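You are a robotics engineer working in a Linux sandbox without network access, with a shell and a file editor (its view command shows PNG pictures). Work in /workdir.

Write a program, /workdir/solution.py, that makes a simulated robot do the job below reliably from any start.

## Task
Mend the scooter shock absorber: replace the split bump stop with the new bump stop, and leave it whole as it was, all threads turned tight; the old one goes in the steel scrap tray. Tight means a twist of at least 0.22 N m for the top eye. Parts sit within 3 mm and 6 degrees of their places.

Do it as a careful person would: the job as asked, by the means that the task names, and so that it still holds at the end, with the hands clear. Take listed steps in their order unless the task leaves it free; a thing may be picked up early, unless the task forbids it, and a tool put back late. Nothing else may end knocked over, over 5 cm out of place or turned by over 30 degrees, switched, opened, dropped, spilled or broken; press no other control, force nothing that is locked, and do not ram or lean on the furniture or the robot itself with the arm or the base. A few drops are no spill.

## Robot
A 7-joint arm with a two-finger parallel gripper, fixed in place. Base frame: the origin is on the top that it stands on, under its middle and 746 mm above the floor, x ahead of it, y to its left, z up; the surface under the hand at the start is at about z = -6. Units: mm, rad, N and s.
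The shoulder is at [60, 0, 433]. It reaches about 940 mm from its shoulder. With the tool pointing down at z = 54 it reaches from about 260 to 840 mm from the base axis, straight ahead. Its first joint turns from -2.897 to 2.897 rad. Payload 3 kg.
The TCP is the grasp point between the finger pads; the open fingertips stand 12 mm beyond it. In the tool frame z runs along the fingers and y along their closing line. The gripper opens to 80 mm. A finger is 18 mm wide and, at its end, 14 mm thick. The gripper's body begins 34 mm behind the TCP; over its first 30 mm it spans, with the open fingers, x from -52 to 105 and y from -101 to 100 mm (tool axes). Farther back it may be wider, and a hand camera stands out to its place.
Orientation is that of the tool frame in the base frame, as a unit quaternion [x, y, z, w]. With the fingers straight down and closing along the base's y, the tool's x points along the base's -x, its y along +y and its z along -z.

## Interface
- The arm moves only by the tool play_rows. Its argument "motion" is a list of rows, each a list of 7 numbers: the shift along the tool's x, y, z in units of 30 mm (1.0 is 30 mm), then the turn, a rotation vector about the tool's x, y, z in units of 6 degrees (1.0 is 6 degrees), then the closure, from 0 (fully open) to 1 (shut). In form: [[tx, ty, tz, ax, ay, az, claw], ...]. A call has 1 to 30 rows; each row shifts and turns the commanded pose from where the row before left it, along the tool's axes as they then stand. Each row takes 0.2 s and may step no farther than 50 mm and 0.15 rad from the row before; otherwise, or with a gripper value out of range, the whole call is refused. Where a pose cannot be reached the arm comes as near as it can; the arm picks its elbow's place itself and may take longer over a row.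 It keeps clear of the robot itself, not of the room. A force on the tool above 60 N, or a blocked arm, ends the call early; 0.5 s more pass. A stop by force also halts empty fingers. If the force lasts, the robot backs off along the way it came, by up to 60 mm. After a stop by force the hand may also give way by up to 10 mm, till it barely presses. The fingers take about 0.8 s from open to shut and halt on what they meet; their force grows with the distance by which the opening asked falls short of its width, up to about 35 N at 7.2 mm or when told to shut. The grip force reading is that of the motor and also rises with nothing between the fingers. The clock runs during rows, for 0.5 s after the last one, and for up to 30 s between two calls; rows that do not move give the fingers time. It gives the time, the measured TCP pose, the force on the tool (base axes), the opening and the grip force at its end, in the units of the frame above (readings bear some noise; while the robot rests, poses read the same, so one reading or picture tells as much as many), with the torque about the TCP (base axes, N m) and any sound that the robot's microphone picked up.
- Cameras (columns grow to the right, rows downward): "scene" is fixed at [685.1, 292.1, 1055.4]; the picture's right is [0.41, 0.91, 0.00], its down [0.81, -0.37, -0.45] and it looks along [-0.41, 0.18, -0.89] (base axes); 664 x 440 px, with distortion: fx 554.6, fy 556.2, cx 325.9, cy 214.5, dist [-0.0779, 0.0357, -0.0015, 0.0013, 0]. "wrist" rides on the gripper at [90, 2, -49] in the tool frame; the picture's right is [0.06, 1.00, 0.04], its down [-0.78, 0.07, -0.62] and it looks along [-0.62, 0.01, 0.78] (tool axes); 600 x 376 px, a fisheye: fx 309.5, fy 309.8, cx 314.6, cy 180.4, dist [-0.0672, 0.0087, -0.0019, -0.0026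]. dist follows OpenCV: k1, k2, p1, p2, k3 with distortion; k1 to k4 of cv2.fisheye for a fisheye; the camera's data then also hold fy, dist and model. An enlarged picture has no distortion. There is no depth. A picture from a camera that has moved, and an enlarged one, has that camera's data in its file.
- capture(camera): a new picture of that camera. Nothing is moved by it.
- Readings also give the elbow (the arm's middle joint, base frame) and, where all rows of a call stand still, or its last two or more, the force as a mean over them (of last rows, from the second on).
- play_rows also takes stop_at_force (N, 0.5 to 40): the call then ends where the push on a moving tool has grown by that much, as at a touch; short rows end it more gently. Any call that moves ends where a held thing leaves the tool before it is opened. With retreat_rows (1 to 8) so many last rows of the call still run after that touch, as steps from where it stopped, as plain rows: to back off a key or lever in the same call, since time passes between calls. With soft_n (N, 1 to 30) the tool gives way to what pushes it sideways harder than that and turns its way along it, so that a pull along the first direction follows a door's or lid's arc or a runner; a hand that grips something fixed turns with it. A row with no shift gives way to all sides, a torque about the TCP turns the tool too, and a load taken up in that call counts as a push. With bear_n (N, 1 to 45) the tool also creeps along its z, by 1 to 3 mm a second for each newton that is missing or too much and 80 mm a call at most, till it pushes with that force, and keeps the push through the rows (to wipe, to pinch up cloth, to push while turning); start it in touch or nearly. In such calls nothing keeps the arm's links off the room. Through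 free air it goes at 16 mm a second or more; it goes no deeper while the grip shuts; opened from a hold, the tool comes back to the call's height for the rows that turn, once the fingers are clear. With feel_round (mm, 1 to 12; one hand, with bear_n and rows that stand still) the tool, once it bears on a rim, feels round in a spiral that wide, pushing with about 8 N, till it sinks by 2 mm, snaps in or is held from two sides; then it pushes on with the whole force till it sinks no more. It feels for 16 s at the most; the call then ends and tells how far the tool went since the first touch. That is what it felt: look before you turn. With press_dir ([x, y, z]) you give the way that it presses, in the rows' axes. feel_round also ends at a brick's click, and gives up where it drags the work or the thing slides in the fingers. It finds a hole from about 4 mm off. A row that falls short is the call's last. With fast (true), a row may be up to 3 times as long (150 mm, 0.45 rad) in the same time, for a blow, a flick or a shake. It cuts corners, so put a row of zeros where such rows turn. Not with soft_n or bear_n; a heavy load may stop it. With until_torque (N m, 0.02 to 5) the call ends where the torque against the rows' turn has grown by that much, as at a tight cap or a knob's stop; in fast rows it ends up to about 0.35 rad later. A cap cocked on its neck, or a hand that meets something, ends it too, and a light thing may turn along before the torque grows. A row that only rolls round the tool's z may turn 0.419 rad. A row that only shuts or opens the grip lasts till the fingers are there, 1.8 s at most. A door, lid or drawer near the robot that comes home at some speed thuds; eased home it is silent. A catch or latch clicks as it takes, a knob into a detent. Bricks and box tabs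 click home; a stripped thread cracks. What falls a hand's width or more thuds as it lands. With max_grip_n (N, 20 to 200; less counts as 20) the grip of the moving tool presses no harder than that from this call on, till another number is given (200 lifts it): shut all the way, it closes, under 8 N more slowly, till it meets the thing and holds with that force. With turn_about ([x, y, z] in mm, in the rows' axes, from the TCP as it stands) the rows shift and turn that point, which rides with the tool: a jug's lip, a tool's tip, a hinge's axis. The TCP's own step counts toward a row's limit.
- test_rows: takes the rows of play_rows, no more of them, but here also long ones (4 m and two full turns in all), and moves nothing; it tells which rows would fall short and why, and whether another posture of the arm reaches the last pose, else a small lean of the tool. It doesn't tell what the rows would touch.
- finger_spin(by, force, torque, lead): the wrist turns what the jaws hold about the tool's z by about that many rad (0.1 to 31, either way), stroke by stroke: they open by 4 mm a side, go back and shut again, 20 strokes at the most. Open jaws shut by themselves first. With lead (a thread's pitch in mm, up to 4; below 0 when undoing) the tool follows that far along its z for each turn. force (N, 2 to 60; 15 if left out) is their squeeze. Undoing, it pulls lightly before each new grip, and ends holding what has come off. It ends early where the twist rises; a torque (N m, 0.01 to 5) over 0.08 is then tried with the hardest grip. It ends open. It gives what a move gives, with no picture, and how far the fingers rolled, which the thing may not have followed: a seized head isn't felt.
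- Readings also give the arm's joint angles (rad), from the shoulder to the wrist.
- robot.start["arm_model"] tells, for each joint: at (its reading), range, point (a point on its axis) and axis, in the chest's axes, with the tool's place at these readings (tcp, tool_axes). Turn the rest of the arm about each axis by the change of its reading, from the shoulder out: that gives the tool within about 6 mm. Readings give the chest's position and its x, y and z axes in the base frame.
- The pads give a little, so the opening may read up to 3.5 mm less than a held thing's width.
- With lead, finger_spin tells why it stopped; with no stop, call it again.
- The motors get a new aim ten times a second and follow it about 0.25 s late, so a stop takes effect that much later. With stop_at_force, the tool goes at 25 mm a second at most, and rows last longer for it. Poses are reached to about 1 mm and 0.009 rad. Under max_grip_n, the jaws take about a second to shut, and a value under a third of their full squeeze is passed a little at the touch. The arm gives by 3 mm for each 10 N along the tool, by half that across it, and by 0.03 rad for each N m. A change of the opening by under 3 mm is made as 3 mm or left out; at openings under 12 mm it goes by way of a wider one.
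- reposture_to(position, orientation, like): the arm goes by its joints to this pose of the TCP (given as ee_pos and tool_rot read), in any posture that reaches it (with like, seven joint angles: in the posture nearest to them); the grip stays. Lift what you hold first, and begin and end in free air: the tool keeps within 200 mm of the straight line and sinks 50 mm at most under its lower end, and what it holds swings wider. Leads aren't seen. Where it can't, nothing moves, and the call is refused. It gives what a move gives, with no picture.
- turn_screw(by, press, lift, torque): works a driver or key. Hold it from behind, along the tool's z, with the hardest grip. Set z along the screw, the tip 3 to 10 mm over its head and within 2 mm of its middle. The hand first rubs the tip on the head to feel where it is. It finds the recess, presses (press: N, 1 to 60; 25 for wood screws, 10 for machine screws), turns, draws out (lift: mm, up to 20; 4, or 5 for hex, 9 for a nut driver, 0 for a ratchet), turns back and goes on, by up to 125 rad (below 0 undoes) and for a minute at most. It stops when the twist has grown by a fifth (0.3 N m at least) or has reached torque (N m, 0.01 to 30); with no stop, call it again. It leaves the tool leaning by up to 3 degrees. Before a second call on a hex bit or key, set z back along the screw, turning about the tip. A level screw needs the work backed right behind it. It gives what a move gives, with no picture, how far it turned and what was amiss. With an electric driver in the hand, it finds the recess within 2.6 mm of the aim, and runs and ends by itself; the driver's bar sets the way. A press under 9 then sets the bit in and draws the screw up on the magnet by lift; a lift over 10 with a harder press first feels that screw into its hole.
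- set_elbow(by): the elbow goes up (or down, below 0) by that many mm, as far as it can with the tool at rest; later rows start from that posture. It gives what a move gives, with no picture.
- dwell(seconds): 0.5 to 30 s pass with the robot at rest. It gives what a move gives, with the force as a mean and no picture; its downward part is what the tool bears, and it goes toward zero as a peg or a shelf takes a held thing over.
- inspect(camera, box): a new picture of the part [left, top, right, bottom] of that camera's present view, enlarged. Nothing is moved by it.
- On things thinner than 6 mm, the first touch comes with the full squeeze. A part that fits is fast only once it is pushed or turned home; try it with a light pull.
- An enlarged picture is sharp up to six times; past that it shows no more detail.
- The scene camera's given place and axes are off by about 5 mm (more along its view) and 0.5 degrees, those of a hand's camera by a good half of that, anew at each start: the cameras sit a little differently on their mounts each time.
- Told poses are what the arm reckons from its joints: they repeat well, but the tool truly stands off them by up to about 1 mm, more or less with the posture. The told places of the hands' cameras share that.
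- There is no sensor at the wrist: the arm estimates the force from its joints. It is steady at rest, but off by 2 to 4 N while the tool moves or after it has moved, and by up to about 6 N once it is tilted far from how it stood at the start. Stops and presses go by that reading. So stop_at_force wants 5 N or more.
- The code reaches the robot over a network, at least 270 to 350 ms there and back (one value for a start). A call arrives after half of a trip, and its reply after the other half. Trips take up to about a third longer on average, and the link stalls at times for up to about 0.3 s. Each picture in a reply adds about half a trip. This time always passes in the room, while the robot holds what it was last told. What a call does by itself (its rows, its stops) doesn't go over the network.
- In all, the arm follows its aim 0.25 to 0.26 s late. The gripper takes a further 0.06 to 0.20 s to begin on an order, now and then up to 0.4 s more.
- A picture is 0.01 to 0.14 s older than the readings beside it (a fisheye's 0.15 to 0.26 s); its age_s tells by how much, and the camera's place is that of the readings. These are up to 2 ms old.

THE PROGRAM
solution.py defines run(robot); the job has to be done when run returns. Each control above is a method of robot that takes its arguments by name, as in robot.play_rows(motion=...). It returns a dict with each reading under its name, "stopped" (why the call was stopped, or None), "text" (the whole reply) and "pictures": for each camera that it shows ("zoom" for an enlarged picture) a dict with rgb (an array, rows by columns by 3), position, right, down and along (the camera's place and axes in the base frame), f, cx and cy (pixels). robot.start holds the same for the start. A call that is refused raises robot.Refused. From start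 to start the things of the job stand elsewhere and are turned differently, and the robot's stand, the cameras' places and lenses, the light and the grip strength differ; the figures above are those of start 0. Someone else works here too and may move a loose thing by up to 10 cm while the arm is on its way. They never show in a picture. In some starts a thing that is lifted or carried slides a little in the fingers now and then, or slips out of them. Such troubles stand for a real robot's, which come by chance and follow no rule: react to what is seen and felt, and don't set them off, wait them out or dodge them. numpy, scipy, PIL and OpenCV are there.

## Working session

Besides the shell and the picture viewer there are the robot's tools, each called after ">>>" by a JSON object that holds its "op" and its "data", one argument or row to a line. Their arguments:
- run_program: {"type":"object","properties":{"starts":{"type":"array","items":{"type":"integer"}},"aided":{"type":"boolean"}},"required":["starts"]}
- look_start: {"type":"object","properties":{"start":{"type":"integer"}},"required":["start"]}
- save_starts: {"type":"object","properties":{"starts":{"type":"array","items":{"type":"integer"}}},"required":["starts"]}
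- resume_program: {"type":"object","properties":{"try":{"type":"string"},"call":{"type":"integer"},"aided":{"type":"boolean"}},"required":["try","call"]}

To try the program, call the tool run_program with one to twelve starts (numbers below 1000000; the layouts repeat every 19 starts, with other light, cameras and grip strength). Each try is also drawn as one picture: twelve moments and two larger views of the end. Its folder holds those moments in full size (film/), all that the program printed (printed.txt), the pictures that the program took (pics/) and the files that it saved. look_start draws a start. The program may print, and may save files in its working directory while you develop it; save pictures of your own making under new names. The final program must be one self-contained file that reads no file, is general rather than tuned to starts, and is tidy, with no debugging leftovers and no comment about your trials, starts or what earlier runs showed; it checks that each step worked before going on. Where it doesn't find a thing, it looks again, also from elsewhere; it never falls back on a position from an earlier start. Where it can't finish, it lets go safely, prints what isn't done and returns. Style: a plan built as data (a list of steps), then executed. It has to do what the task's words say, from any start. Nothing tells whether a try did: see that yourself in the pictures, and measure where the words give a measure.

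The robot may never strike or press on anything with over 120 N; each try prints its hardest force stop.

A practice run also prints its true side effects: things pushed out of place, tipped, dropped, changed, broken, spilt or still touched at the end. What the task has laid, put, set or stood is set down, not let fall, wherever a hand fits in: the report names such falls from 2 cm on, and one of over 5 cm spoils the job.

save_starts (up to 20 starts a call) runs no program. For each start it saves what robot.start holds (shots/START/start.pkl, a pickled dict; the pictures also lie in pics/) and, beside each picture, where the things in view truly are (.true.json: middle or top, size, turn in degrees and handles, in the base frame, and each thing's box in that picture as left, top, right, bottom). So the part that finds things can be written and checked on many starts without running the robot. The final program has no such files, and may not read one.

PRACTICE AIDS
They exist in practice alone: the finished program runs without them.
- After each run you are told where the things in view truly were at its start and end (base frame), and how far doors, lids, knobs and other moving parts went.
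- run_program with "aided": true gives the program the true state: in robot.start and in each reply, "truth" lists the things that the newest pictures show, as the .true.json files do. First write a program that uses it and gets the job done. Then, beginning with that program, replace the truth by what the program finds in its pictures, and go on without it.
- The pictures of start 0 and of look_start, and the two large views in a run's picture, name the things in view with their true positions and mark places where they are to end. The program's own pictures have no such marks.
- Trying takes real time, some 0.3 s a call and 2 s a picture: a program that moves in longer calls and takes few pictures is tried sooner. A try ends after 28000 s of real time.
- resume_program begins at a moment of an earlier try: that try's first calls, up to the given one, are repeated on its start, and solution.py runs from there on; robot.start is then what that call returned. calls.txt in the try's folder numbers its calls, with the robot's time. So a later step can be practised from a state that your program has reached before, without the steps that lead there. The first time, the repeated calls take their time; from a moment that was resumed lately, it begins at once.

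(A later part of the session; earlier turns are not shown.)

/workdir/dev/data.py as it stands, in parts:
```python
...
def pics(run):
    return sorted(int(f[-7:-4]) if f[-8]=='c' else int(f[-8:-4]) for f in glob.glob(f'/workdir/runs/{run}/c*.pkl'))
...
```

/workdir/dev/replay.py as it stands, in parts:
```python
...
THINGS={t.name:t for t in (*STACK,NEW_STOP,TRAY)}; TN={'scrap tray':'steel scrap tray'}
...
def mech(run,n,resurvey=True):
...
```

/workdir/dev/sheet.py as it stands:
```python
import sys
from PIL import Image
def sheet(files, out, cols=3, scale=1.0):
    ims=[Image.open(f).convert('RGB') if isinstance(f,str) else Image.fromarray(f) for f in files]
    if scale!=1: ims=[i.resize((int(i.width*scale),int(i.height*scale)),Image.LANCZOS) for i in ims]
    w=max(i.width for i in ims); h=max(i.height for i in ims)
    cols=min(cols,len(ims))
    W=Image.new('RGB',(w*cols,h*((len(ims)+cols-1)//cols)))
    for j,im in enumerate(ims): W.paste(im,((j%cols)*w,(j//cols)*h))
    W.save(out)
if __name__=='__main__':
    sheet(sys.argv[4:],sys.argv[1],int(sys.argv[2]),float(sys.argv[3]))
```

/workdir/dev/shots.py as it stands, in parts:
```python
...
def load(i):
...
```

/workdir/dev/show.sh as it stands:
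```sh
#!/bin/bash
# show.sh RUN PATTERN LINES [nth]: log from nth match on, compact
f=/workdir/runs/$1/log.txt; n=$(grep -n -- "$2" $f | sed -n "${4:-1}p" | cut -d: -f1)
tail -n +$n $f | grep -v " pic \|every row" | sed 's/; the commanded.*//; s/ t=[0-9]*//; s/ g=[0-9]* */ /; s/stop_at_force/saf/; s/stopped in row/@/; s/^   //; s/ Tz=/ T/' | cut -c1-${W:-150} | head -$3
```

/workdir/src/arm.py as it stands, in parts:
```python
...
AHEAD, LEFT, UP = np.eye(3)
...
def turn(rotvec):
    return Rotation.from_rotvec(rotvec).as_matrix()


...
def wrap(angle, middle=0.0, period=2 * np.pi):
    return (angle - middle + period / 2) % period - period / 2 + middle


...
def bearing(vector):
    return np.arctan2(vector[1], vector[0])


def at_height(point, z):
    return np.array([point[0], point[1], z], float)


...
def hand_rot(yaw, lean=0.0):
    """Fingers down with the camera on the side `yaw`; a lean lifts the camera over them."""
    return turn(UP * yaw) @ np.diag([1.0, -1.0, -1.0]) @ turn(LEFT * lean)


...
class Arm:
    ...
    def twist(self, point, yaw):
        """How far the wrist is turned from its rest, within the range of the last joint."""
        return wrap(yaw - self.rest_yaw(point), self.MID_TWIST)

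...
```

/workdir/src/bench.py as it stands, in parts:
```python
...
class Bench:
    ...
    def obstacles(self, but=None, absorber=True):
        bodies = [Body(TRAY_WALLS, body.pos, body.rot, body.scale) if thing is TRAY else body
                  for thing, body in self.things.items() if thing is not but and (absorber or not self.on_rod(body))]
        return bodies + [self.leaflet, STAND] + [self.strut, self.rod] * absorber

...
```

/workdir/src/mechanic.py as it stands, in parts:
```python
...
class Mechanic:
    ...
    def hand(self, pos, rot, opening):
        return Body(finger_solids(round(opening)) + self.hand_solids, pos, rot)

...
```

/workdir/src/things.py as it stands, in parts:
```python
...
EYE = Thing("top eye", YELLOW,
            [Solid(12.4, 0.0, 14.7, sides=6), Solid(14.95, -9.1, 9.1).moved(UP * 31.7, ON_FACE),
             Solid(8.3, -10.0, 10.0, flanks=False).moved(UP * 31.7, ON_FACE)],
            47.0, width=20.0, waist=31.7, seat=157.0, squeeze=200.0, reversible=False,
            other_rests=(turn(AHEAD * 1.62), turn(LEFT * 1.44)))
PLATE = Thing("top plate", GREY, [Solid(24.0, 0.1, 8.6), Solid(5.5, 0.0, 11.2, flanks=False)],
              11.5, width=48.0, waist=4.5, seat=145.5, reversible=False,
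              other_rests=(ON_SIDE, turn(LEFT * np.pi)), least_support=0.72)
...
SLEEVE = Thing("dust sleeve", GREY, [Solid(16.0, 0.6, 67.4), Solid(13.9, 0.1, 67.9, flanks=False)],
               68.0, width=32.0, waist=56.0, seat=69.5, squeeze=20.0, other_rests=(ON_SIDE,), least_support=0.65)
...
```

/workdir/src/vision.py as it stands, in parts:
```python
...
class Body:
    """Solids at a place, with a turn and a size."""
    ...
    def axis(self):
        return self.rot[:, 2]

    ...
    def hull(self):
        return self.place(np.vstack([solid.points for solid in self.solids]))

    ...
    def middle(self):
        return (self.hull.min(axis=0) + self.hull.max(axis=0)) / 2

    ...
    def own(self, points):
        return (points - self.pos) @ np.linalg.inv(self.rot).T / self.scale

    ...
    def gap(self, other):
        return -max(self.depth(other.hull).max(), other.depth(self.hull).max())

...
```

```bash
cd /workdir && W=330 dev/show.sh 014_start14 "STEP fit the dust" 40
```

```text
# STEP fit the dust sleeve call 261 free_run 24.718195069489916
# > take dust sleeve
# FAILED in choose the hand has no room or no reach there
# STEPFAIL fit the dust sleeve the hand has no room or no reach there
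# > recover
262 [1] p=[240.1,498.1,219.1] y=-109.7 tl=0.2 F=[-0.3,0.1,-1.6] T-0.17 w=45.0 
263 [4] p=[239.8,497.5,269.3] y=-109.7 tl=0.2 F=[-1.0,-1.4,-1.3] T0.03 w=45.0 
# STEP fit the dust sleeve call 263 free_run 24.718195069489916
# > take dust sleeve
# FAILED in choose the hand has no room or no reach there
# STEPFAIL fit the dust sleeve the hand has no room or no reach there
# > recover
264 [1] p=[239.9,497.6,269.2] y=-109.7 tl=0.2 F=[-1.1,-1.4,-1.2] T0.03 w=45.0 
265 [1] p=[239.9,497.6,269.2] y=-109.7 tl=0.2 F=[-1.2,-1.2,-1.1] T0.03 w=45.0 
# STEP fit the dust sleeve call 265 free_run 24.718195069489916
# > take dust sleeve
# FAILED in choose the hand has no room or no reach there
# STEPFAIL fit the dust sleeve the hand has no room or no reach there
# > recover
266 [1] p=[239.9,497.6,269.2] y=-109.7 tl=0.2 F=[-1.0,-1.1,-1.1] T0.03 w=45.0 
267 [1] p=[239.9,497.6,269.2] y=-109.7 tl=0.2 F=[-1.0,-1.3,-1.1] T0.04 w=45.0 
# STEP fit the dust sleeve call 267 free_run 24.718195069489916
# > take dust sleeve
# FAILED in choose the hand has no room or no reach there
# STEPFAIL fit the dust sleeve the hand has no room or no reach there
# > recover
268 [1] p=[239.9,497.6,269.2] y=-109.7 tl=0.2 F=[-0.9,-1.3,-1.0] T0.03 w=45.0 
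269 [1] p=[239.9,497.6,269.2] y=-109.7 tl=0.2 F=[-0.9,-1.4,-1.2] T0.03 w=45.0 
# STEP fit the dust sleeve call 269 free_run 24.718195069489916
# > take dust sleeve
# FAILED in choose the hand has no room or no reach there
# STEPFAIL fit the dust sleeve the hand has no room or no reach there
# > recover
270 [1] p=[239.9,497.6,269.2] y=-109.7 tl=0.2 F=[-0.9,-1.2,-1.1] T0.03 w=45.0 
271 [1] p=[239.9,497.6,269.2] y=-109.7 tl=0.2 F=[-1.0,-1.4,-1.1] T0.03 w=45.0 
# STEP fit the dust sleeve call 271 free_run 24.718195069489916
# > take dust sleeve
# FAILED in choose the hand has no room or no reach there
# STEPFAIL fit the dust sleeve the hand has no room or no reach there
# > recover
```

```bash
cd /workdir && ls runs/014_start4/film runs/014_start4 | head -40; python3 - <<'E'
import cv2, numpy as np, glob
ims=[]
for s in (4,9,14):
    im=cv2.imread(f'runs/014_start{s}/film.png'); print(im.shape)
E
```

```text
runs/014_start4:
asks.pk
c002.pkl
c004.pkl
c006.pkl
c008.pkl
c010.pkl
c012.pkl
c014.pkl
c016.pkl
c018.pkl
c023.pkl
c024.pkl
c025.pkl
c027.pkl
c094.pkl
c096.pkl
c097.pkl
c098.pkl
c099.pkl
c101.pkl
c112.pkl
c118.pkl
c120.pkl
c131.pkl
c137.pkl
c139.pkl
c150.pkl
c156.pkl
c158.pkl
c172.pkl
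c174.pkl
c175.pkl
c176.pkl
c177.pkl
c178.pkl
c179.pkl
c180.pkl
c181.pkl
c182.pkl
(1000, 1280, 3)
(1000, 1280, 3)
(1000, 1280, 3)
```

View /workdir/runs/014_start9/film.png

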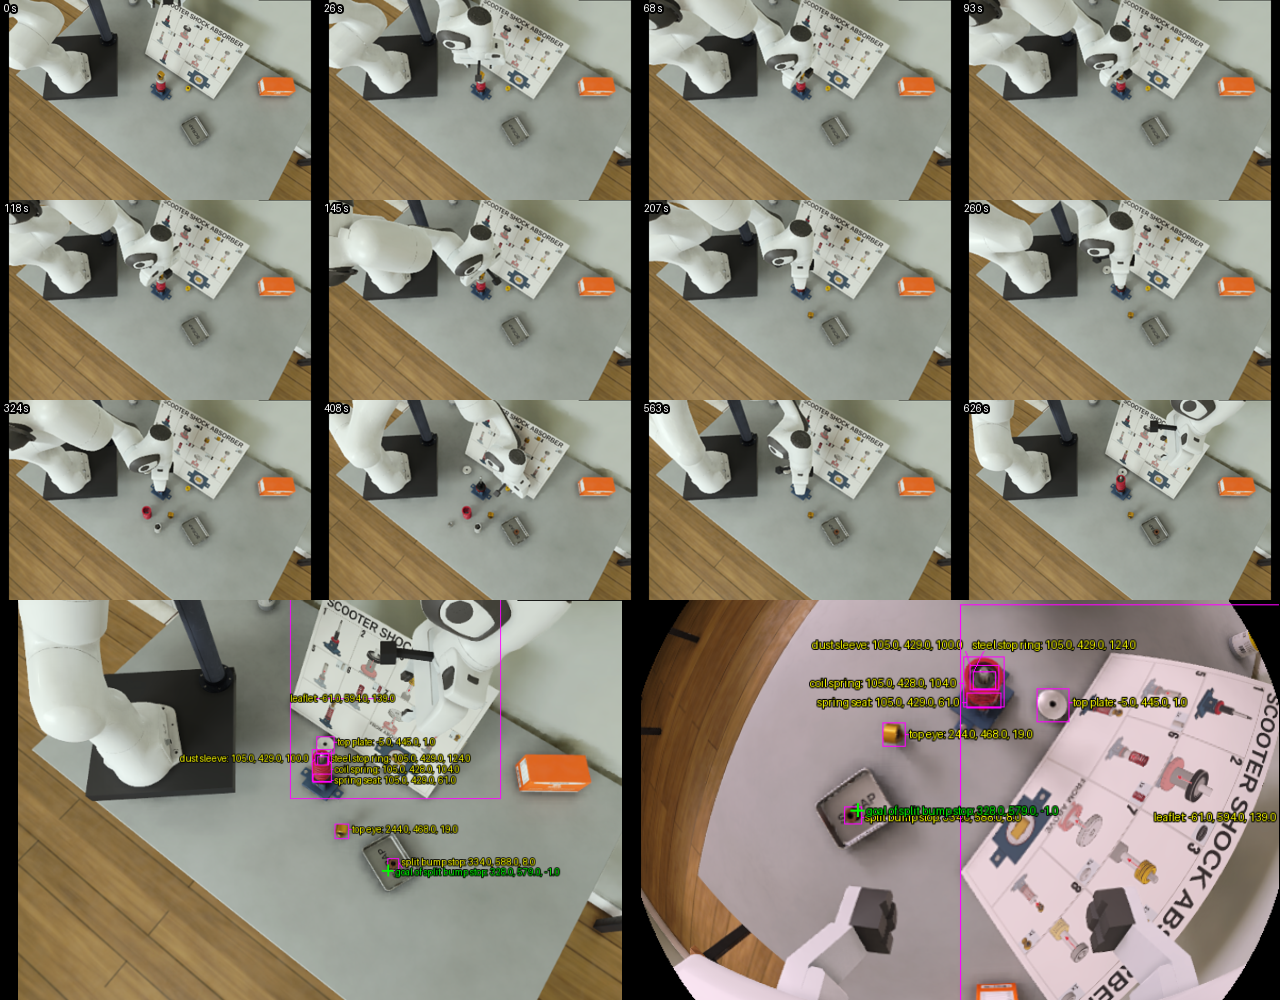

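```bash
cd /workdir && cat dev/replay.py | head -60; cat dev/ed.py; cat dev/v.py
```

```text
from data import *
g=lib(*ALL); globals().update({k:v for k,v in g.items() if k[0]!='_' and k!='run'})
np.set_printoptions(precision=1,suppress=True,linewidth=200)
THINGS={t.name:t for t in (*STACK,NEW_STOP,TRAY)}; TN={'scrap tray':'steel scrap tray'}
class Rb: pass
_c={}
def mech(run,n,resurvey=True):
    rb=Rb(); rb.start=pickle.load(open(f'/workdir/runs/{run}/start.pk','rb')); m=Mechanic(rb)
    fs=sorted(glob.glob(f'/workdir/runs/{run}/state*.pk'),key=lambda f:int(re.findall(r'\d+',f)[-1])); fs=[f for f in fs if int(re.findall(r'\d+',f)[-1])<=n] or fs[:1]
    st=pickle.load(open(fs[-1],'rb'))
    if resurvey and run not in _c:
        rs=[rec(run,k) for k in pics(run)[3:9]]
        base,eye,mount=measure_absorber([r['pic'] for r in rs],Body(BASE_SOLIDS,*st['base']))
        z=[float(re.search(r'p=\[.*?,.*?,(.*?)\]',l)[1]) for l in open(f'/workdir/runs/{run}/log.txt') if 'touch' in l and 'p=' in l][0]
        e=UP*(z-FINGERTIP-eye.place(UP*EYE.height)[2]); mount[:3]+=e@View(rs[0]['pic']).axes; _c[run]=(base.moved(e),mount)
    base,m.mount=_c[run] if resurvey else (Body(BASE_SOLIDS,*st['base']),st['mount'])
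    B=m.bench=Bench.__new__(Bench); B.base,B.level,B.scale=base,base.pos[2],base.scale; B.tip=base.place(UP*ROD_TIP)
    B.strut=Body(STRUT_SOLIDS,base.pos,base.rot,base.scale); B.rod=Body(ROD_SOLIDS,base.pos,base.rot,base.scale)
    B.things={THINGS[k]:Body(THINGS[k].solids,*v) for k,v in st['things'].items()}; B.cells=level_grid(base.pos,560.); sh=B.cells.shape[:2]
    B.free,B.table=(np.unpackbits(st[k])[:sh[0]*sh[1]].reshape(sh)>0 for k in('free','table')); B.leaflet=Body(LEAFLET_SOLIDS,*st['leaflet'])
    r=rec(run,n); m.arm.reading=dict(ee_pos=r['pos'],tool_rot=r['quat'],width=r['width']); m.arm.aim_pos,m.arm.aim_rot=m.arm.pos,m.arm.rot; m.enlarge=lambda *a:r['pic']
    return m,r
def ask(run,a):
    m,r=mech(run,a['n']); th=THINGS[a['thing']]; exp=None
    if a['tag']=='TABLE': b=m.find_on_table(th,a['extra'])
    elif a['tag']=='ROD': b=m.find_on_rod(th,bool(a['extra']))
    else:
        m.part,m.held=th,Body(th.solids,*a['extra'],m.bench.scale); exp=m.held.moved(m.arm.pos,m.arm.rot)
        h0=m.held; m.find_in_hand(); b=None if m.held is h0 else m.held.moved(m.arm.pos,m.arm.rot)
    t=r['T'].get(TN.get(th.name,th.name)); o=dict(run=run,n=a['n'],tag=a['tag'],thing=th.name,b=b,t=t,m=m,r=r,exp=exp,err=None,dt=None)
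    if b is not None and t:
        o['err']=(b.place(UP*th.height/2)-t['centre'])@hand_rot(hand_yaw(m.arm.rot)); tl=np.degrees(np.arccos(np.clip(b.axis[2],-1,1)))
        o['dt']=min(abs(tl-t['tilt']),abs(180-tl-t['tilt']) if th.reversible else 999)
    return o
def draw(o):
    v=View(o['r']['pic'],o['m'].mount); im=o['r']['pic']['rgb'].copy(); scr=[o['m'].fingers()]
    if o['exp'] is not None: im=overlay(g,im,v,[o['exp']],scr,(0,0,255)); im=overlay(g,im,v,scr,(),(255,0,255))
    if o['b'] is not None: im=overlay(g,im,v,[o['b']],scr)
    cv2.putText(im,f"{o['run']} {o['n']} {o['thing']}",(5,22),0,.75,(255,0,0),2); return im
def sub(f,a,b):
    f=f'/workdir/src/{f}.py' if '/' not in f else f; s=open(f).read(); assert s.count(a)==1,(f,s.count(a),a); open(f,'w').write(s.replace(a,b))
def meth(f,name,new):
    """replace a method or function (from its def to the next thing at the same or lower indent)"""
    import re
    f=f'/workdir/src/{f}.py'; s=open(f).read(); ms=list(re.finditer(rf'^( *)def {name}\(.*\n(?:(?:\1 +.*)?\n)*',s,re.M)); assert len(ms)==1,(name,len(ms))
    m=ms[0]; old=m[0]; tail=old[len(old.rstrip('\n')):]; open(f,'w').write(s[:m.start()]+new.strip('\n')+tail+s[m.end():] if new else s[:m.start()]+s[m.end():])
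"""v.py RUN n n n [RUN n ...] : show recorded pictures"""
from data import *
ims=[]
for a in sys.argv[1:]:
    if '_' in a: run=a
    else: im=rec(run,int(a))['pic']['rgb'].copy(); cv2.putText(im,f'{run} {a}',(5,20),0,.6,(255,0,0),2); ims.append(im)
if os.path.exists('/workdir/dev/a.png'): os.remove('/workdir/dev/a.png')
sheet(ims,'/workdir/dev/a.png',int(os.environ.get('C',4)),float(os.environ.get('S',.7)))
```

```bash
cd /workdir && W=200 dev/show.sh 014_start15 "STEP put the split" 62; grep -n "force stop\|above 60\|stopped in" runs/014_start6/log.txt | grep -v touch | cut -c1-300 | head
```

```text
# STEP put the split bump stop in the scrap tray call 174 free_run 21.781330243661866
175 [18] p=[156.9,460.0,220.2] y=-101.9 tl=0.2 F=[-0.1,0.7,0.4] T-0.05 w=39.9 
# ROD[0.1,-0.0,-0.1] split bump stop err [0.6,-0.2,-0.0] yaw 44.0 tilt 0.1 (0.87, 0.97) true [156,461,116] yaw 46 tilt 0
# > take split bump stop
# CHOSE [156.6,460.8,120.3] twist -0.0 lean 0.7 open 46 room 80
178 [13] p=[156.6,460.2,201.7] y=-101.9 tl=40.3 F=[0.5,0.0,1.2] T0.08 w=46.0 
179 [15] saf=10 p=[156.4,460.2,134.3] y=-101.9 tl=40.3 F=[1.3,-0.7,-0.2] T0.17 w=46.0 
180 [3] saf=10 p=[157.2,460.7,129.7] y=-101.9 tl=40.3 F=[1.0,-0.6,0.1] T0.19 w=46.0 
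181 [3] saf=10 p=[156.4,461.4,124.0] y=-102.0 tl=39.9 F=[0.4,0.3,-0.1] T0.13 w=46.0 
182 [2] saf=10 p=[156.6,461.0,119.9] y=-102.0 tl=39.9 F=[0.7,0.6,-0.3] T0.19 w=46.0 
183 [1] max_grip_n=20.0 p=[156.7,461.0,119.8] y=-101.9 tl=39.8 F=[0.9,0.4,-0.2] T0.2 w=24.7 
# > lift
184 [17] saf=25 p=[156.7,461.0,119.9] y=-101.9 tl=39.8 F=[0.7,0.4,-0.2] T0.23 w=24.7 @ 3: touch
185 [17] saf=25 p=[156.7,461.0,119.9] y=-101.9 tl=39.8 F=[0.6,0.4,-0.2] T0.25 w=24.7 @ 3: touch
186 [17] saf=25 p=[156.7,461.0,119.9] y=-102.0 tl=39.9 F=[0.5,0.6,-0.5] T0.26 w=24.7 @ 3: touch
# FAILED in lift the split bump stop does not come free
# STEPFAIL put the split bump stop in the scrap tray the split bump stop does not come free
# > recover
# > lift
187 [17] saf=25 p=[156.7,461.0,119.9] y=-102.0 tl=39.9 F=[0.5,0.3,-0.5] T0.28 w=24.7 @ 3: touch
188 [17] saf=25 p=[156.7,461.0,119.9] y=-102.0 tl=39.9 F=[0.6,0.6,-0.3] T0.27 w=24.7 @ 3: touch
189 [17] saf=25 p=[156.7,461.0,119.9] y=-102.0 tl=39.9 F=[0.5,0.4,-0.6] T0.21 w=24.7 @ 3: touch
# FAILED in lift the split bump stop does not come free
190 [30] saf=6 p=[156.7,461.0,119.9] y=-102.0 tl=39.9 F=[0.5,0.2,0.1] T0.21 w=24.7 @ 2: touch
# > let_go
191 [1] p=[156.7,460.9,119.8] y=-102.0 tl=39.9 F=[0.5,0.4,-0.4] T0.23 w=40.7 
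192 [4] p=[156.1,460.6,149.0] y=-102.0 tl=39.8 F=[0.3,1.5,-2.3] T0.13 w=40.7 
193 [1] p=[156.0,460.6,148.9] y=-102.0 tl=39.8 F=[0.4,1.5,-2.2] T0.13 w=44.8 
194 [8] p=[156.2,460.5,270.2] y=-102.0 tl=39.8 F=[0.5,0.0,-0.6] T-0.01 w=44.8 
# STEP put the split bump stop in the scrap tray call 194 free_run 21.781330243661866
195 [11] p=[156.7,460.6,220.3] y=-101.9 tl=0.2 F=[0.0,-1.7,1.7] T0.01 w=44.8 
# ROD[0.0,0.1,-0.3] split bump stop err [0.5,-0.1,-0.2] yaw 44.2 tilt 0.0 (0.88, 0.98) true [156,461,116] yaw 44 tilt 0
# > take split bump stop
# CHOSE [156.5,461.0,120.3] twist 0.0 lean 0.7 open 46 room 80
198 [13] p=[156.5,460.5,201.5] y=-102.0 tl=40.1 F=[0.7,0.9,1.4] T0.13 w=44.8 
199 [15] saf=10 p=[157.1,460.5,134.5] y=-102.0 tl=40.1 F=[1.0,-0.3,1.1] T0.18 w=44.8 
200 [3] saf=10 p=[156.2,461.0,129.6] y=-101.8 tl=40.1 F=[0.9,-0.2,0.7] T0.04 w=44.8 
201 [3] saf=10 p=[156.1,460.9,123.7] y=-102.0 tl=40.1 F=[1.0,-0.5,0.2] T0.0 w=44.8 
202 [2] saf=10 p=[156.0,460.9,119.7] y=-102.0 tl=40.1 F=[0.8,-0.2,-0.4] T0.06 w=44.8 
203 [1] max_grip_n=20.0 p=[156.3,460.8,119.7] y=-101.8 tl=40.1 F=[1.0,-0.2,-0.3] T0.01 w=24.7 
# > lift
204 [17] saf=25 p=[156.3,460.8,119.7] y=-101.9 tl=39.9 F=[0.8,-0.2,-0.4] T0.04 w=24.7 @ 3: touch
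205 [17] saf=25 p=[156.3,460.8,119.7] y=-101.9 tl=39.9 F=[0.8,0.0,-0.3] T0.06 w=24.7 @ 3: touch
206 [17] saf=25 p=[156.3,460.8,119.7] y=-101.9 tl=39.9 F=[0.8,0.0,-0.5] T0.04 w=24.7 @ 3: touch
# FAILED in lift the split bump stop does not come free
# STEPFAIL put the split bump stop in the scrap tray the split bump stop does not come free
# > recover
# > lift
207 [17] saf=25 p=[156.3,460.8,119.7] y=-101.9 tl=40.0 F=[0.8,0.1,-0.4] T0.02 w=24.7 @ 3: touch
208 [17] saf=25 p=[156.3,460.8,119.7] y=-101.9 tl=40.0 F=[0.8,-0.1,-0.3] T0.0 w=24.7 @ 3: touch
209 [17] saf=25 p=[156.3,460.8,119.7] y=-102.0 tl=40.0 F=[0.9,-0.1,-0.4] T0.01 w=24.7 @ 3: touch
# FAILED in lift the split bump stop does not come free
210 [30] saf=6 p=[156.3,460.8,119.7] y=-102.0 tl=40.1 F=[0.9,-0.2,0.2] T0.04 w=24.7 @ 2: touch
# > let_go
211 [1] p=[156.3,460.7,119.6] y=-102.0 tl=40.1 F=[0.7,-0.1,-0.4] T0.06 w=40.7 
212 [4] p=[156.0,460.6,149.8] y=-102.1 tl=39.9 F=[0.0,0.2,-1.0] T-0.08 w=40.7 
213 [1] p=[155.9,460.6,149.7] y=-101.6 tl=40.1 F=[0.0,0.1,-0.7] T-0.09 w=44.8 
214 [8] p=[155.9,460.3,269.5] y=-101.6 tl=40.0 F=[0.3,0.1,0.0] T0.04 w=44.8 
# STEP put the split bump stop in the scrap tray call 214 free_run 21.781330243661866
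215 [12] p=[156.3,460.3,219.9] y=-101.8 tl=0.1 F=[-0.2,0.4,0.8] T0.29 w=44.8 
# ROD[0.2,0.2,-0.0] split bump stop err [0.6,-0.0,0.1] yaw 43.3 tilt 0.0 (0.89, 0.97) true [156,461,116] yaw 43 tilt 0
# > take split bump stop
334:245 [1] t=463 p=[277.7,507.1,132.7] y=-113.6 tl=0.4 F=[-3.8,0.3,2.5] Tz=-0.05 w=40.1 g=0 stopped in row 1: the force on the tool passed its limit at 60 N (the readings are from after the stop); the commanded pose is now the measured one
538:401 [30] until_torque=0.44 t=758 p=[277.8,505.7,184.4] y=-51.1 tl=0.0 F=[-4.3,0.2,0.5] Tz=-0.26 w=20.3 g=60 stopped in row 26: the torque grew by the amount asked; the commanded pose is now the measured one
679:531 [30] until_torque=0.44 t=1008 p=[277.3,506.4,184.3] y=-136.3 tl=0.1 F=[-2.0,1.1,1.8] Tz=-0.21 w=20.3 g=60 stopped in row 26: the torque grew by the amount asked; the commanded pose is now the measured one
```

```bash
cd /workdir && W=200 dev/show.sh 014_start15 "STEP put the split" 30 4; echo; W=200 dev/show.sh 014_start6 "^23[0-9] " 28
```

```text
# STEP put the split bump stop in the scrap tray call 234 free_run 21.781330243661866
235 [12] p=[156.4,459.7,219.6] y=-101.9 tl=0.3 F=[0.4,-0.2,0.0] T0.28 w=44.8 
# ROD[0.0,0.4,-0.5] split bump stop err [0.5,0.2,-0.4] yaw 44.2 tilt 0.1 (0.88, 0.98) true [156,461,116] yaw 43 tilt 0
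# > take split bump stop
# CHOSE [156.5,461.2,120.3] twist -0.0 lean 0.7 open 46 room 80
238 [13] p=[155.8,459.7,201.7] y=-101.9 tl=40.0 F=[1.1,0.4,1.2] T0.23 w=44.8 
239 [15] saf=10 p=[156.6,459.6,134.7] y=-101.9 tl=40.0 F=[1.4,-0.3,1.6] T0.29 w=44.8 
240 [3] saf=10 p=[155.8,460.8,128.7] y=-101.9 tl=40.0 F=[1.3,-0.6,1.5] T0.32 w=44.8 
241 [2] saf=10 p=[156.8,461.5,124.2] y=-101.8 tl=40.3 F=[1.5,-0.9,2.1] T0.15 w=44.8 
242 [2] saf=10 p=[156.9,461.6,121.0] y=-101.9 tl=40.5 F=[1.0,-1.2,2.4] T0.07 w=44.8 
243 [1] max_grip_n=20.0 p=[156.7,461.6,121.0] y=-101.8 tl=40.4 F=[1.1,-1.1,2.5] T0.02 w=24.7 
# > lift
244 [17] saf=25 p=[156.7,462.0,200.6] y=-101.8 tl=40.4 F=[2.2,0.1,0.0] T-0.21 w=24.3 
# CHOSE [379.9,421.7,20.7] twist 0.12 lean 0.0 open 40 room 22
246 [29] p=[381.5,422.2,89.2] y=-120.1 tl=0.2 F=[0.8,-0.8,1.4] T0.05 w=24.3 
# TABLE scrap tray err [1.0,0.8,-0.8] yaw 2.0 tilt 0.0 (0.95, 1.0) true [384,424,8] yaw -178 tilt 0
# CHOSE [383.5,422.3,20.6] twist 0.13 lean 0.0 open 40 room 24
249 [8] p=[384.1,420.7,30.6] y=-120.0 tl=0.2 F=[0.4,0.7,-0.2] T0.08 w=24.3 
250 [11] saf=5 p=[383.6,421.3,19.5] y=-120.0 tl=0.2 F=[-0.2,0.5,0.3] T0.28 w=24.3 @ 8: touch
# > let_go
251 [1] p=[383.6,421.3,19.5] y=-120.1 tl=0.2 F=[0.1,0.5,-0.1] T0.28 w=40.3 
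252 [5] p=[383.8,421.1,54.9] y=-120.1 tl=0.2 F=[0.3,-0.8,-1.1] T-0.15 w=40.3 
253 [6] p=[385.3,421.8,75.3] y=-120.1 tl=0.2 F=[-0.3,-0.1,-0.8] T0.0 w=40.3 
# TABLE split bump stop err [0.9,-0.2,-1.3] yaw 0.8 tilt 0.0 (0.93, 0.91) true [390,435,10] yaw 27 tilt 0
# STEP fit the new bump stop call 254 free_run 21.781330243661866
# > take new bump stop
# CHOSE [161.3,576.5,19.2] twist -0.26 lean 0.25 open 46 room 14
256 [29] p=[161.9,575.3,60.8] y=-115.1 tl=14.3 F=[0.5,0.2,1.8] T0.2 w=45.2 
# TABLE new bump stop err [0.1,0.3,-0.6] yaw -0.3 tilt 0.0 (0.9, 0.97) true [161,577,6] yaw -152 tilt 0
# CHOSE [161.1,577.3,18.3] twist -0.26 lean 0.25 open 46 room 13

230 [6] p=[202.8,356.6,29.2] y=-112.0 tl=0.2 F=[-4.3,0.9,-0.2] T0.03 w=44.6 
231 [2] saf=10 p=[203.0,356.9,23.9] y=-112.0 tl=0.2 F=[-2.0,-1.4,0.3] T0.12 w=44.6 
232 [3] saf=10 p=[204.0,355.2,19.0] y=-112.0 tl=0.2 F=[-2.6,1.9,1.9] T0.16 w=44.6 
233 [3] saf=10 p=[203.4,356.0,12.6] y=-112.2 tl=0.3 F=[-2.3,-0.2,0.4] T0.06 w=44.6 
234 [2] saf=10 p=[203.8,355.4,8.3] y=-112.2 tl=0.3 F=[-2.1,0.3,-0.3] T0.07 w=44.6 
235 [1] max_grip_n=30.0 p=[203.9,355.5,8.3] y=-112.2 tl=0.3 F=[-1.9,0.3,0.1] T0.08 w=23.9 
# > lift
236 [4] saf=25 p=[203.8,355.7,23.5] y=-112.2 tl=0.3 F=[-0.2,0.9,1.1] T0.02 w=23.9 
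# > put_on_rod
# CHOSE [277.1,506.2,134.4] twist 0.0 lean 0.0 open 40 room 71
238 [26] p=[275.8,507.0,208.0] y=-113.1 tl=0.2 F=[-4.2,1.1,1.0] T0.06 w=23.9 
# HAND[0.4,0.0,0.2]0.4 steel stop ring err [0.7,-0.2,0.0] yaw 0.4 tilt 0.6 (0.9, 1.0) true [275,507,198] yaw 48 tilt 0
240 [6] p=[275.9,506.8,206.3] y=-113.1 tl=0.5 F=[-1.9,1.1,-1.0] T0.14 w=23.9 
241 [3] saf=10 p=[275.7,507.4,199.2] y=-113.1 tl=0.5 F=[-3.8,1.5,1.8] T0.02 w=23.9 
242 [3] saf=10 p=[277.2,506.4,192.3] y=-113.1 tl=0.5 F=[-1.8,1.0,0.3] T0.1 w=23.9 
243 [2] saf=10 p=[277.5,506.4,188.8] y=-113.6 tl=0.5 F=[-2.7,1.4,1.9] T0.02 w=23.9 
244 [20] saf=8 p=[277.7,506.9,133.5] y=-113.6 tl=0.4 F=[-1.7,0.2,4.6] T0.0 w=23.9 
# > let_go
245 [1] p=[277.7,507.1,132.7] y=-113.6 tl=0.4 F=[-3.8,0.3,2.5] T-0.05 w=40.1 @ 1: the force on the tool passed its limit at 60 N (the readings are from after the stop)
246 [3] p=[277.7,506.9,152.3] y=-113.6 tl=0.4 F=[-1.9,0.6,-1.4] T-0.06 w=40.1 
247 [7] p=[277.3,506.3,211.5] y=-113.3 tl=0.2 F=[-2.2,-0.8,-0.3] T0.02 w=40.1 
# ROD[0.1,0.1,0.1] steel stop ring err [0.3,-0.6,0.7] yaw 39.1 tilt 0.1 (0.98, 1.0) true [277,507,124] yaw 48 tilt 0
# STEP fit the dust sleeve call 248 free_run 24.813315625620994
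# > take dust sleeve
# CHOSE [133.0,528.0,63.2] twist -0.0 lean 0.0 open 52 room 33
250 [12] p=[132.9,527.8,107.1] y=-98.1 tl=0.2 F=[-1.3,1.1,1.7] T-0.01 w=52.1 
# TABLE dust sleeve err [0.2,-0.0,0.1] yaw -0.2 tilt 0.0 (0.87, 1.0) true [133,528,28] yaw 50 tilt 0
# CHOSE [133.2,528.0,63.3] twist -0.0 lean 0.0 open 52 room 32
```

```bash
cd /workdir && for d in runs/01[34]_*; do echo -n "$d: "; grep -c "stop_at_force=25.*touch" $d/log.txt; done | tr '\n' ' '; echo; for d in runs/014_*; do echo $d; W=130 dev/show.sh $(basename $d) "STEP put the split" 16 | grep "CHOSE\|max_grip\|saf=25" | head -3; done
```

```text
runs/013_start0: 0 runs/013_start1: 0 runs/013_start10: 0 runs/013_start11: 0 runs/013_start12: 0 runs/013_start13: 0 runs/013_start15: 0 runs/013_start17: 0 runs/013_start18: 0 runs/013_start2: 1 runs/013_start5: 0 runs/013_start7: 0 runs/014_start0: 0 runs/014_start10: 0 runs/014_start11: 0 runs/014_start13: 0 runs/014_start14: 0 runs/014_start15: 18 runs/014_start18: 0 runs/014_start3: 0 runs/014_start4: 0 runs/014_start6: 0 runs/014_start8: 0 runs/014_start9: 1 
runs/014_start0
# CHOSE [217.9,371.9,116.5] twist -0.0 lean 0.7 open 45 room 74
197 [1] max_grip_n=20.0 p=[218.6,371.4,116.6] y=-113.1 tl=40.1 F=[1.8,-0.1,1.5] T0.19 w=24.8 
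198 [17] saf=25 p=[217.7,371.9,193.5] y=-113.2 tl=40.1 F=[0.0,1.5,-0.3] T0.06 w=24.8 
runs/014_start10
# CHOSE [146.5,422.0,108.8] twist 0.0 lean 0.7 open 44 room 67
183 [1] max_grip_n=20.0 p=[146.0,422.1,109.2] y=-101.2 tl=40.1 F=[-4.0,-2.4,-0.9] T0.04 w=22.8 
184 [16] saf=25 p=[146.4,421.8,183.3] y=-101.3 tl=40.0 F=[0.0,-1.0,-2.7] T-0.12 w=22.8 
runs/014_start11
# CHOSE [308.5,398.0,104.2] twist 0.0 lean 0.7 open 43 room 58
197 [1] max_grip_n=20.0 p=[307.9,398.3,103.7] y=-122.2 tl=40.1 F=[-2.0,2.4,-1.6] T-0.04 w=22.6 
198 [16] saf=25 p=[309.1,397.4,175.9] y=-122.2 tl=40.1 F=[-1.1,0.1,-4.0] T-0.12 w=22.6 
runs/014_start13
# CHOSE [320.1,454.8,106.0] twist 0.0 lean 0.7 open 43 room 50
174 [1] max_grip_n=20.0 p=[320.4,454.4,106.2] y=-119.8 tl=40.4 F=[-1.9,-0.1,1.8] T0.27 w=22.6 
175 [16] saf=25 p=[320.1,453.8,177.0] y=-119.8 tl=40.4 F=[-1.0,-0.5,-2.4] T-0.09 w=22.6 
runs/014_start14
# CHOSE [239.4,498.1,118.4] twist -0.0 lean 0.7 open 46 room 71
200 [1] max_grip_n=20.0 p=[239.8,498.3,118.6] y=-109.8 tl=40.2 F=[1.9,-1.7,0.7] T-0.11 w=25.8 
201 [18] saf=25 p=[239.8,497.4,198.8] y=-109.8 tl=40.2 F=[-0.8,-2.8,-1.2] T-0.04 w=25.8 
runs/014_start15
# CHOSE [156.6,460.8,120.3] twist -0.0 lean 0.7 open 46 room 80
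183 [1] max_grip_n=20.0 p=[156.7,461.0,119.8] y=-101.9 tl=39.8 F=[0.9,0.4,-0.2] T0.2 w=24.7 
184 [17] saf=25 p=[156.7,461.0,119.9] y=-101.9 tl=39.8 F=[0.7,0.4,-0.2] T0.23 w=24.7 @ 3: touch
runs/014_start18
# CHOSE [292.6,447.3,119.6] twist -0.0 lean 0.7 open 46 room 72
183 [1] max_grip_n=20.0 p=[292.8,447.6,120.0] y=-117.4 tl=40.1 F=[0.7,-0.3,2.5] T0.08 w=25.6 
184 [18] saf=25 p=[291.7,446.5,200.3] y=-117.5 tl=40.1 F=[0.6,-0.2,-1.4] T-0.07 w=25.6 
runs/014_start3
# CHOSE [174.8,408.1,109.5] twist -0.0 lean 0.7 open 45 room 71
198 [1] max_grip_n=20.0 p=[174.8,407.9,109.9] y=-106.0 tl=40.1 F=[1.1,-0.4,0.3] T-0.05 w=24.2 
199 [17] saf=25 p=[174.9,408.2,187.0] y=-106.0 tl=40.1 F=[1.1,-0.7,-1.4] T-0.33 w=24.2 
runs/014_start4
# CHOSE [283.5,280.5,112.9] twist 0.0 lean 0.7 open 45 room 80
191 [1] max_grip_n=20.0 p=[283.4,280.6,113.3] y=-128.5 tl=40.0 F=[-4.2,6.2,-2.0] T0.26 w=24.3 
192 [17] saf=25 p=[283.8,280.5,190.5] y=-128.4 tl=40.0 F=[-2.3,1.8,-4.1] T-0.02 w=24.3 
runs/014_start6
# CHOSE [277.2,506.2,114.5] twist -0.0 lean 0.7 open 45 room 43
190 [1] max_grip_n=20.0 p=[277.6,506.2,115.0] y=-113.1 tl=40.2 F=[-2.1,1.8,2.2] T0.22 w=24.1 
191 [17] saf=25 p=[278.0,506.6,191.7] y=-113.1 tl=40.1 F=[-0.7,2.4,-2.6] T0.07 w=24.1 
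runs/014_start8
# CHOSE [262.0,387.4,106.7] twist -0.0 lean 0.7 open 43 room 50
183 [1] max_grip_n=20.0 p=[262.2,387.8,106.6] y=-117.5 tl=40.4 F=[-2.1,0.6,1.2] T0.41 w=22.0 
184 [16] saf=25 p=[261.4,387.3,178.0] y=-117.5 tl=40.4 F=[-2.9,1.1,-0.7] T0.19 w=21.8 
runs/014_start9
# CHOSE [103.3,429.0,113.9] twist 0.0 lean 0.7 open 45 room 66
197 [1] max_grip_n=20.0 p=[103.6,428.1,113.3] y=-95.6 tl=39.8 F=[0.7,-4.0,0.5] T-0.13 w=23.8 
198 [17] saf=25 p=[103.6,428.2,115.5] y=-95.7 tl=39.8 F=[-0.4,-7.0,6.5] T-0.17 w=23.2 @ 3: touch
```

```bash
cd /workdir; for d in runs/014_*; do echo $d $(grep "SURVEY tip" $d/log.txt | cut -c1-75); W=130 dev/show.sh $(basename $d) "STEP fit the stop ring" 60 | grep -B1 -A1 "> let_go" | head -3 | grep -v let_go; done
```

```text
runs/014_start0 # SURVEY tip [218.4,371.7,173.0] level -5.1 scale 1.0308 yaw 48.7 tilt [
289 [20] saf=8 p=[218.3,371.2,137.9] y=-113.1 tl=0.9 F=[-1.3,0.7,1.1] T0.43 w=23.6 @ 20: touch
290 [1] p=[218.3,371.2,137.9] y=-113.1 tl=0.9 F=[-1.2,1.0,0.6] T0.43 w=39.6 
runs/014_start10 # SURVEY tip [145.9,422.2,162.0] level -5.7 scale 0.9705 yaw 51.3 tilt [
236 [19] saf=8 p=[145.6,423.0,127.6] y=-101.4 tl=0.5 F=[0.8,-4.6,-1.2] T0.03 w=22.0 @ 19: touch
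237 [1] p=[145.6,423.0,127.5] y=-101.4 tl=0.3 F=[0.1,-3.6,-2.3] T0.03 w=38.0 
runs/014_start11 # SURVEY tip [308.3,398.5,156.1] level -7.7 scale 0.9479 yaw 41.7 tilt [
250 [19] saf=8 p=[308.3,398.4,122.9] y=-121.8 tl=0.6 F=[-1.4,-0.5,0.3] T-0.22 w=21.8 @ 19: touch
251 [1] p=[308.2,398.4,122.9] y=-121.8 tl=0.6 F=[-1.6,-0.4,-0.2] T-0.22 w=38.0 
runs/014_start13 # SURVEY tip [320.3,454.9,157.5] level -5.0 scale 0.9403 yaw 42.9 tilt [
233 [2] saf=8 p=[320.7,455.1,125.0] y=-119.5 tl=0.4 F=[-0.5,0.1,0.8] T0.16 w=21.7 
234 [1] p=[320.6,455.1,125.0] y=-119.5 tl=0.4 F=[-0.8,0.2,0.8] T0.16 w=37.8 
runs/014_start14 # SURVEY tip [239.9,497.9,177.0] level -7.7 scale 1.0689 yaw 49.3 tilt [
257 [2] saf=8 p=[240.9,498.4,141.3] y=-109.7 tl=0.6 F=[-2.4,-0.3,1.3] T0.08 w=25.2 
258 [1] p=[240.9,498.3,140.2] y=-109.7 tl=0.6 F=[-1.5,0.3,-1.5] T0.08 w=41.1 
runs/014_start15 # SURVEY tip [156.3,460.9,178.1] level -4.1 scale 1.0546 yaw 45.6 tilt [
298 [21] saf=8 p=[156.1,460.4,142.5] y=-101.9 tl=0.4 F=[0.1,0.0,1.2] T0.1 w=23.9 @ 21: touch
299 [1] p=[156.1,460.3,142.4] y=-101.9 tl=0.4 F=[0.2,0.2,0.6] T0.1 w=39.9 
runs/014_start18 # SURVEY tip [292.3,447.6,178.4] level -7.0 scale 1.0727 yaw 40.2 tilt [
236 [20] saf=8 p=[292.5,448.2,142.9] y=-117.3 tl=0.4 F=[-0.8,0.3,3.7] T0.07 w=24.6 
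237 [1] p=[292.6,447.6,141.6] y=-117.3 tl=0.4 F=[-0.3,-0.5,-0.4] T0.1 w=40.6 
runs/014_start3 # SURVEY tip [175.0,408.0,165.2] level -10.9 scale 1.0191 yaw 48.9 tilt
251 [20] saf=8 p=[174.9,408.0,130.1] y=-106.0 tl=0.3 F=[-0.4,-0.6,0.6] T0.02 w=23.2 @ 20: touch
252 [1] p=[174.9,408.0,130.0] y=-106.0 tl=0.3 F=[-0.5,-0.6,0.9] T0.02 w=39.1 
runs/014_start4 # SURVEY tip [283.2,280.6,169.3] level -8.4 scale 1.0282 yaw 40.8 tilt [
274 [20] saf=8 p=[283.5,281.5,134.0] y=-128.4 tl=0.4 F=[-1.7,1.4,1.0] T0.0 w=23.6 @ 20: touch
275 [1] p=[283.6,281.6,133.9] y=-128.4 tl=0.4 F=[-1.7,1.3,1.2] T0.01 w=39.5 
runs/014_start6 # SURVEY tip [277.1,506.3,169.9] level -4.9 scale 1.0119 yaw 40.5 tilt [
244 [20] saf=8 p=[277.7,506.9,133.5] y=-113.6 tl=0.4 F=[-1.7,0.2,4.6] T0.0 w=23.9 
245 [1] p=[277.7,507.1,132.7] y=-113.6 tl=0.4 F=[-3.8,0.3,2.5] T-0.05 w=40.1 @ 1: the force on the tool passed its limit at 60 N (
runs/014_start8 # SURVEY tip [262.1,387.6,157.4] level -2.5 scale 0.9253 yaw 50.4 tilt [
237 [19] saf=8 p=[263.0,387.7,125.1] y=-117.4 tl=0.3 F=[-0.7,0.6,1.3] T0.07 w=21.7 @ 19: touch
238 [1] p=[263.0,387.7,125.1] y=-117.4 tl=0.3 F=[-0.3,0.6,1.5] T0.07 w=37.7 
runs/014_start9 # SURVEY tip [103.8,428.9,168.3] level -6.1 scale 1.0093 yaw 50.1 tilt [
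251 [20] saf=8 p=[103.8,430.0,133.9] y=-95.9 tl=0.3 F=[-1.3,-1.6,0.4] T-0.02 w=23.7 @ 20: touch
252 [1] p=[103.8,430.0,133.9] y=-95.9 tl=0.3 F=[-0.9,-1.7,0.6] T-0.02 w=39.6 
```

```bash
cd /workdir
cat dev/data.py; cat > dev/t11.py <<'E'
from replay import *
def last(run):
    n=max(pics(run)); m,r=mech(run,n,False)
    fs=sorted(glob.glob(f'/workdir/runs/{run}/state*.pk'),key=lambda f:int(re.findall(r'\d+',f)[-1])); st=pickle.load(open(fs[-1],'rb'))
    m.bench.things={THINGS[k]:Body(THINGS[k].solids,*v) for k,v in st['things'].items()}
    return m
if __name__=='__main__':
  for run,part in (('014_start4',EYE),('014_start9',PLATE),('014_start14',SLEEVE)):
    m=last(run); B=m.bench; b=B.things[part]
    print(run,'in base',B.base.own(b.middle),'axis',b.axis@B.base.rot,'leaflet',(b.middle-B.leaflet.pos)@turn(UP*bearing(B.leaflet.rot[:,0])))
    obs=B.obstacles(part); names=[t.name for t in B.things if t is not part]+['leaflet','stand','strut','rod']
    res=[]
    for yaw in np.radians(np.arange(0,360,7.5)):
        for lean in (0,-.2,-.4,.25,.5,.7):
            rot=hand_rot(yaw,lean); pos=at_height(b.middle,max(b.middle[2],B.level+2+12*np.cos(lean)+9*abs(np.sin(lean))))
            op=np.ptp(b.hull@rot[:,1])+7
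            if op>82: continue
            h=m.hand(pos,rot,op); gs=[h.gap(o) for o in obs]; k=np.argmin(gs)
            ws=np.argmin([Body([s],pos,rot).gap(obs[k]) for s in h.solids])
            res.append((round(gs[k]),names[k],int(ws),'off',round(np.degrees(wrap(yaw-bearing(b.axis)))),'twist',round(m.arm.twist(pos,yaw),1),lean,round(op),round(h.bottom-B.level)))
    for r in sorted(res,reverse=True)[:8]: print('  ',*r)
E
cd dev && time python3 t11.py
```

```text
import pickle, re, sys, glob, os
import numpy as np, cv2
sys.path.insert(0,'/workdir/dev')
from sheet import sheet
def lib(*names):
    g={'__name__':'lib'}
    for n in names: exec(compile(open(f'/workdir/src/{n}.py').read(),n+'.py','exec'),g)
    return g
def rec(run,n):
    r=pickle.load(open(f'/workdir/runs/{run}/c{n:03d}.pkl','rb'))
    r['pic']['rgb']=cv2.imdecode(r['pic']['rgb'],1); r['n']=n
    r['T']={t['name']:t for t in (r['truth'] or [])}
    return r
def tagged(run,tag):
    out=[];n=None
    for l in open(f'/workdir/runs/{run}/log.txt'):
        m=re.match(r'(\d+) pic',l)
        if m: n=int(m[1])
        if l.strip()=='# zoom '+tag: out.append(rec(run,n))
    return out
def overlay(g,rgb,view,bodies,screens=(),col=(0,255,0)):
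    im=np.ascontiguousarray(rgb).copy()
    for b in bodies:
        _,px,nm=g['drawn'](view,b,screens)
        for p,n in zip(px,nm):
            t=n[::-1]*[1,-1]*1.5
            if np.abs(p).max()<5000: cv2.line(im,tuple(np.rint((p-t)*16).astype(int).tolist()),tuple(np.rint((p+t)*16).astype(int).tolist()),col,1,cv2.LINE_AA,4)
    return im
RUNS=['008_start0']+[f'011_start{i}' for i in (1,2,6,8,9,14,16,26)]
def pics(run):
    return sorted(int(f[-7:-4]) if f[-8]=='c' else int(f[-8:-4]) for f in glob.glob(f'/workdir/runs/{run}/c*.pkl'))
def stream(run,name):
    out=[]
    with open(f'/workdir/runs/{run}/{name}.pk','rb') as f:
        while True:
            try: out.append(pickle.load(f))
            except EOFError: return out
ALL=('arm','vision','things','bench','mechanic')
def runs(prefix): return sorted(os.path.basename(p) for p in glob.glob(f'/workdir/runs/{prefix}_*'))
014_start4 in base [-72.2 -24.1  12.4] axis [ 0.6 -0.8 -0. ] leaflet [  13.2 -219.3   12.7]
   5 stand 7 off -110 twist 0.2 -0.2 57 2
   0 stand 5 off -103 twist 0.3 -0.2 57 2
   -3 strut 2 off 145 twist -1.6 0.7 50 2
   -3 strut 2 off 137 twist -1.8 0.7 53 2
   -3 strut 2 off 137 twist -1.8 0.5 53 2
   -3 strut 2 off 130 twist -1.9 0.7 55 2
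   -3 strut 2 off 130 twist -1.9 0.5 55 2
   -3 strut 0 off -43 twist 1.4 -0.4 53 2
014_start9 in base [-59.2  92.7   5. ] axis [-0.  0.  1.] leaflet [-90.8 -31.6   5.3]
   0 rod 10 off -38 twist 0.8 0 55 2
   0 rod 10 off -45 twist 0.6 0 55 2
   0 rod 10 off -52 twist 0.5 0 55 2
   0 rod 10 off -60 twist 0.4 0 55 2
   0 rod 10 off -67 twist 0.2 0 55 2
   -4 strut 7 off -30 twist 0.9 0 55 2
   -6 coil spring 5 off -75 twist 0.1 0 55 2
   -7 strut 4 off 83 twist 2.9 0.7 55 2
014_start14 in base [-64.1  35.4  16.1] axis [ 1.  -0.3 -0. ] leaflet [-151.9  -89.2   17.2]
   -2 strut 0 off -176 twist -0.7 -0.2 46 4
   -2 coil spring 4 off 176 twist -0.8 -0.2 45 4
   -3 strut 2 off 11 twist 2.6 0.25 55 3
   -3 strut 0 off -169 twist -0.6 -0.2 55 4
   -4 strut 2 off 41 twist 3.1 0.25 80 3
   -4 strut 2 off 34 twist 3.0 0.25 75 3
   -4 strut 2 off 26 twist 2.8 0.5 69 2
   -4 strut 2 off 26 twist 2.8 0.25 69 3
real	0m6.554s
user	0m6.624s
sys	0m0.082s
```

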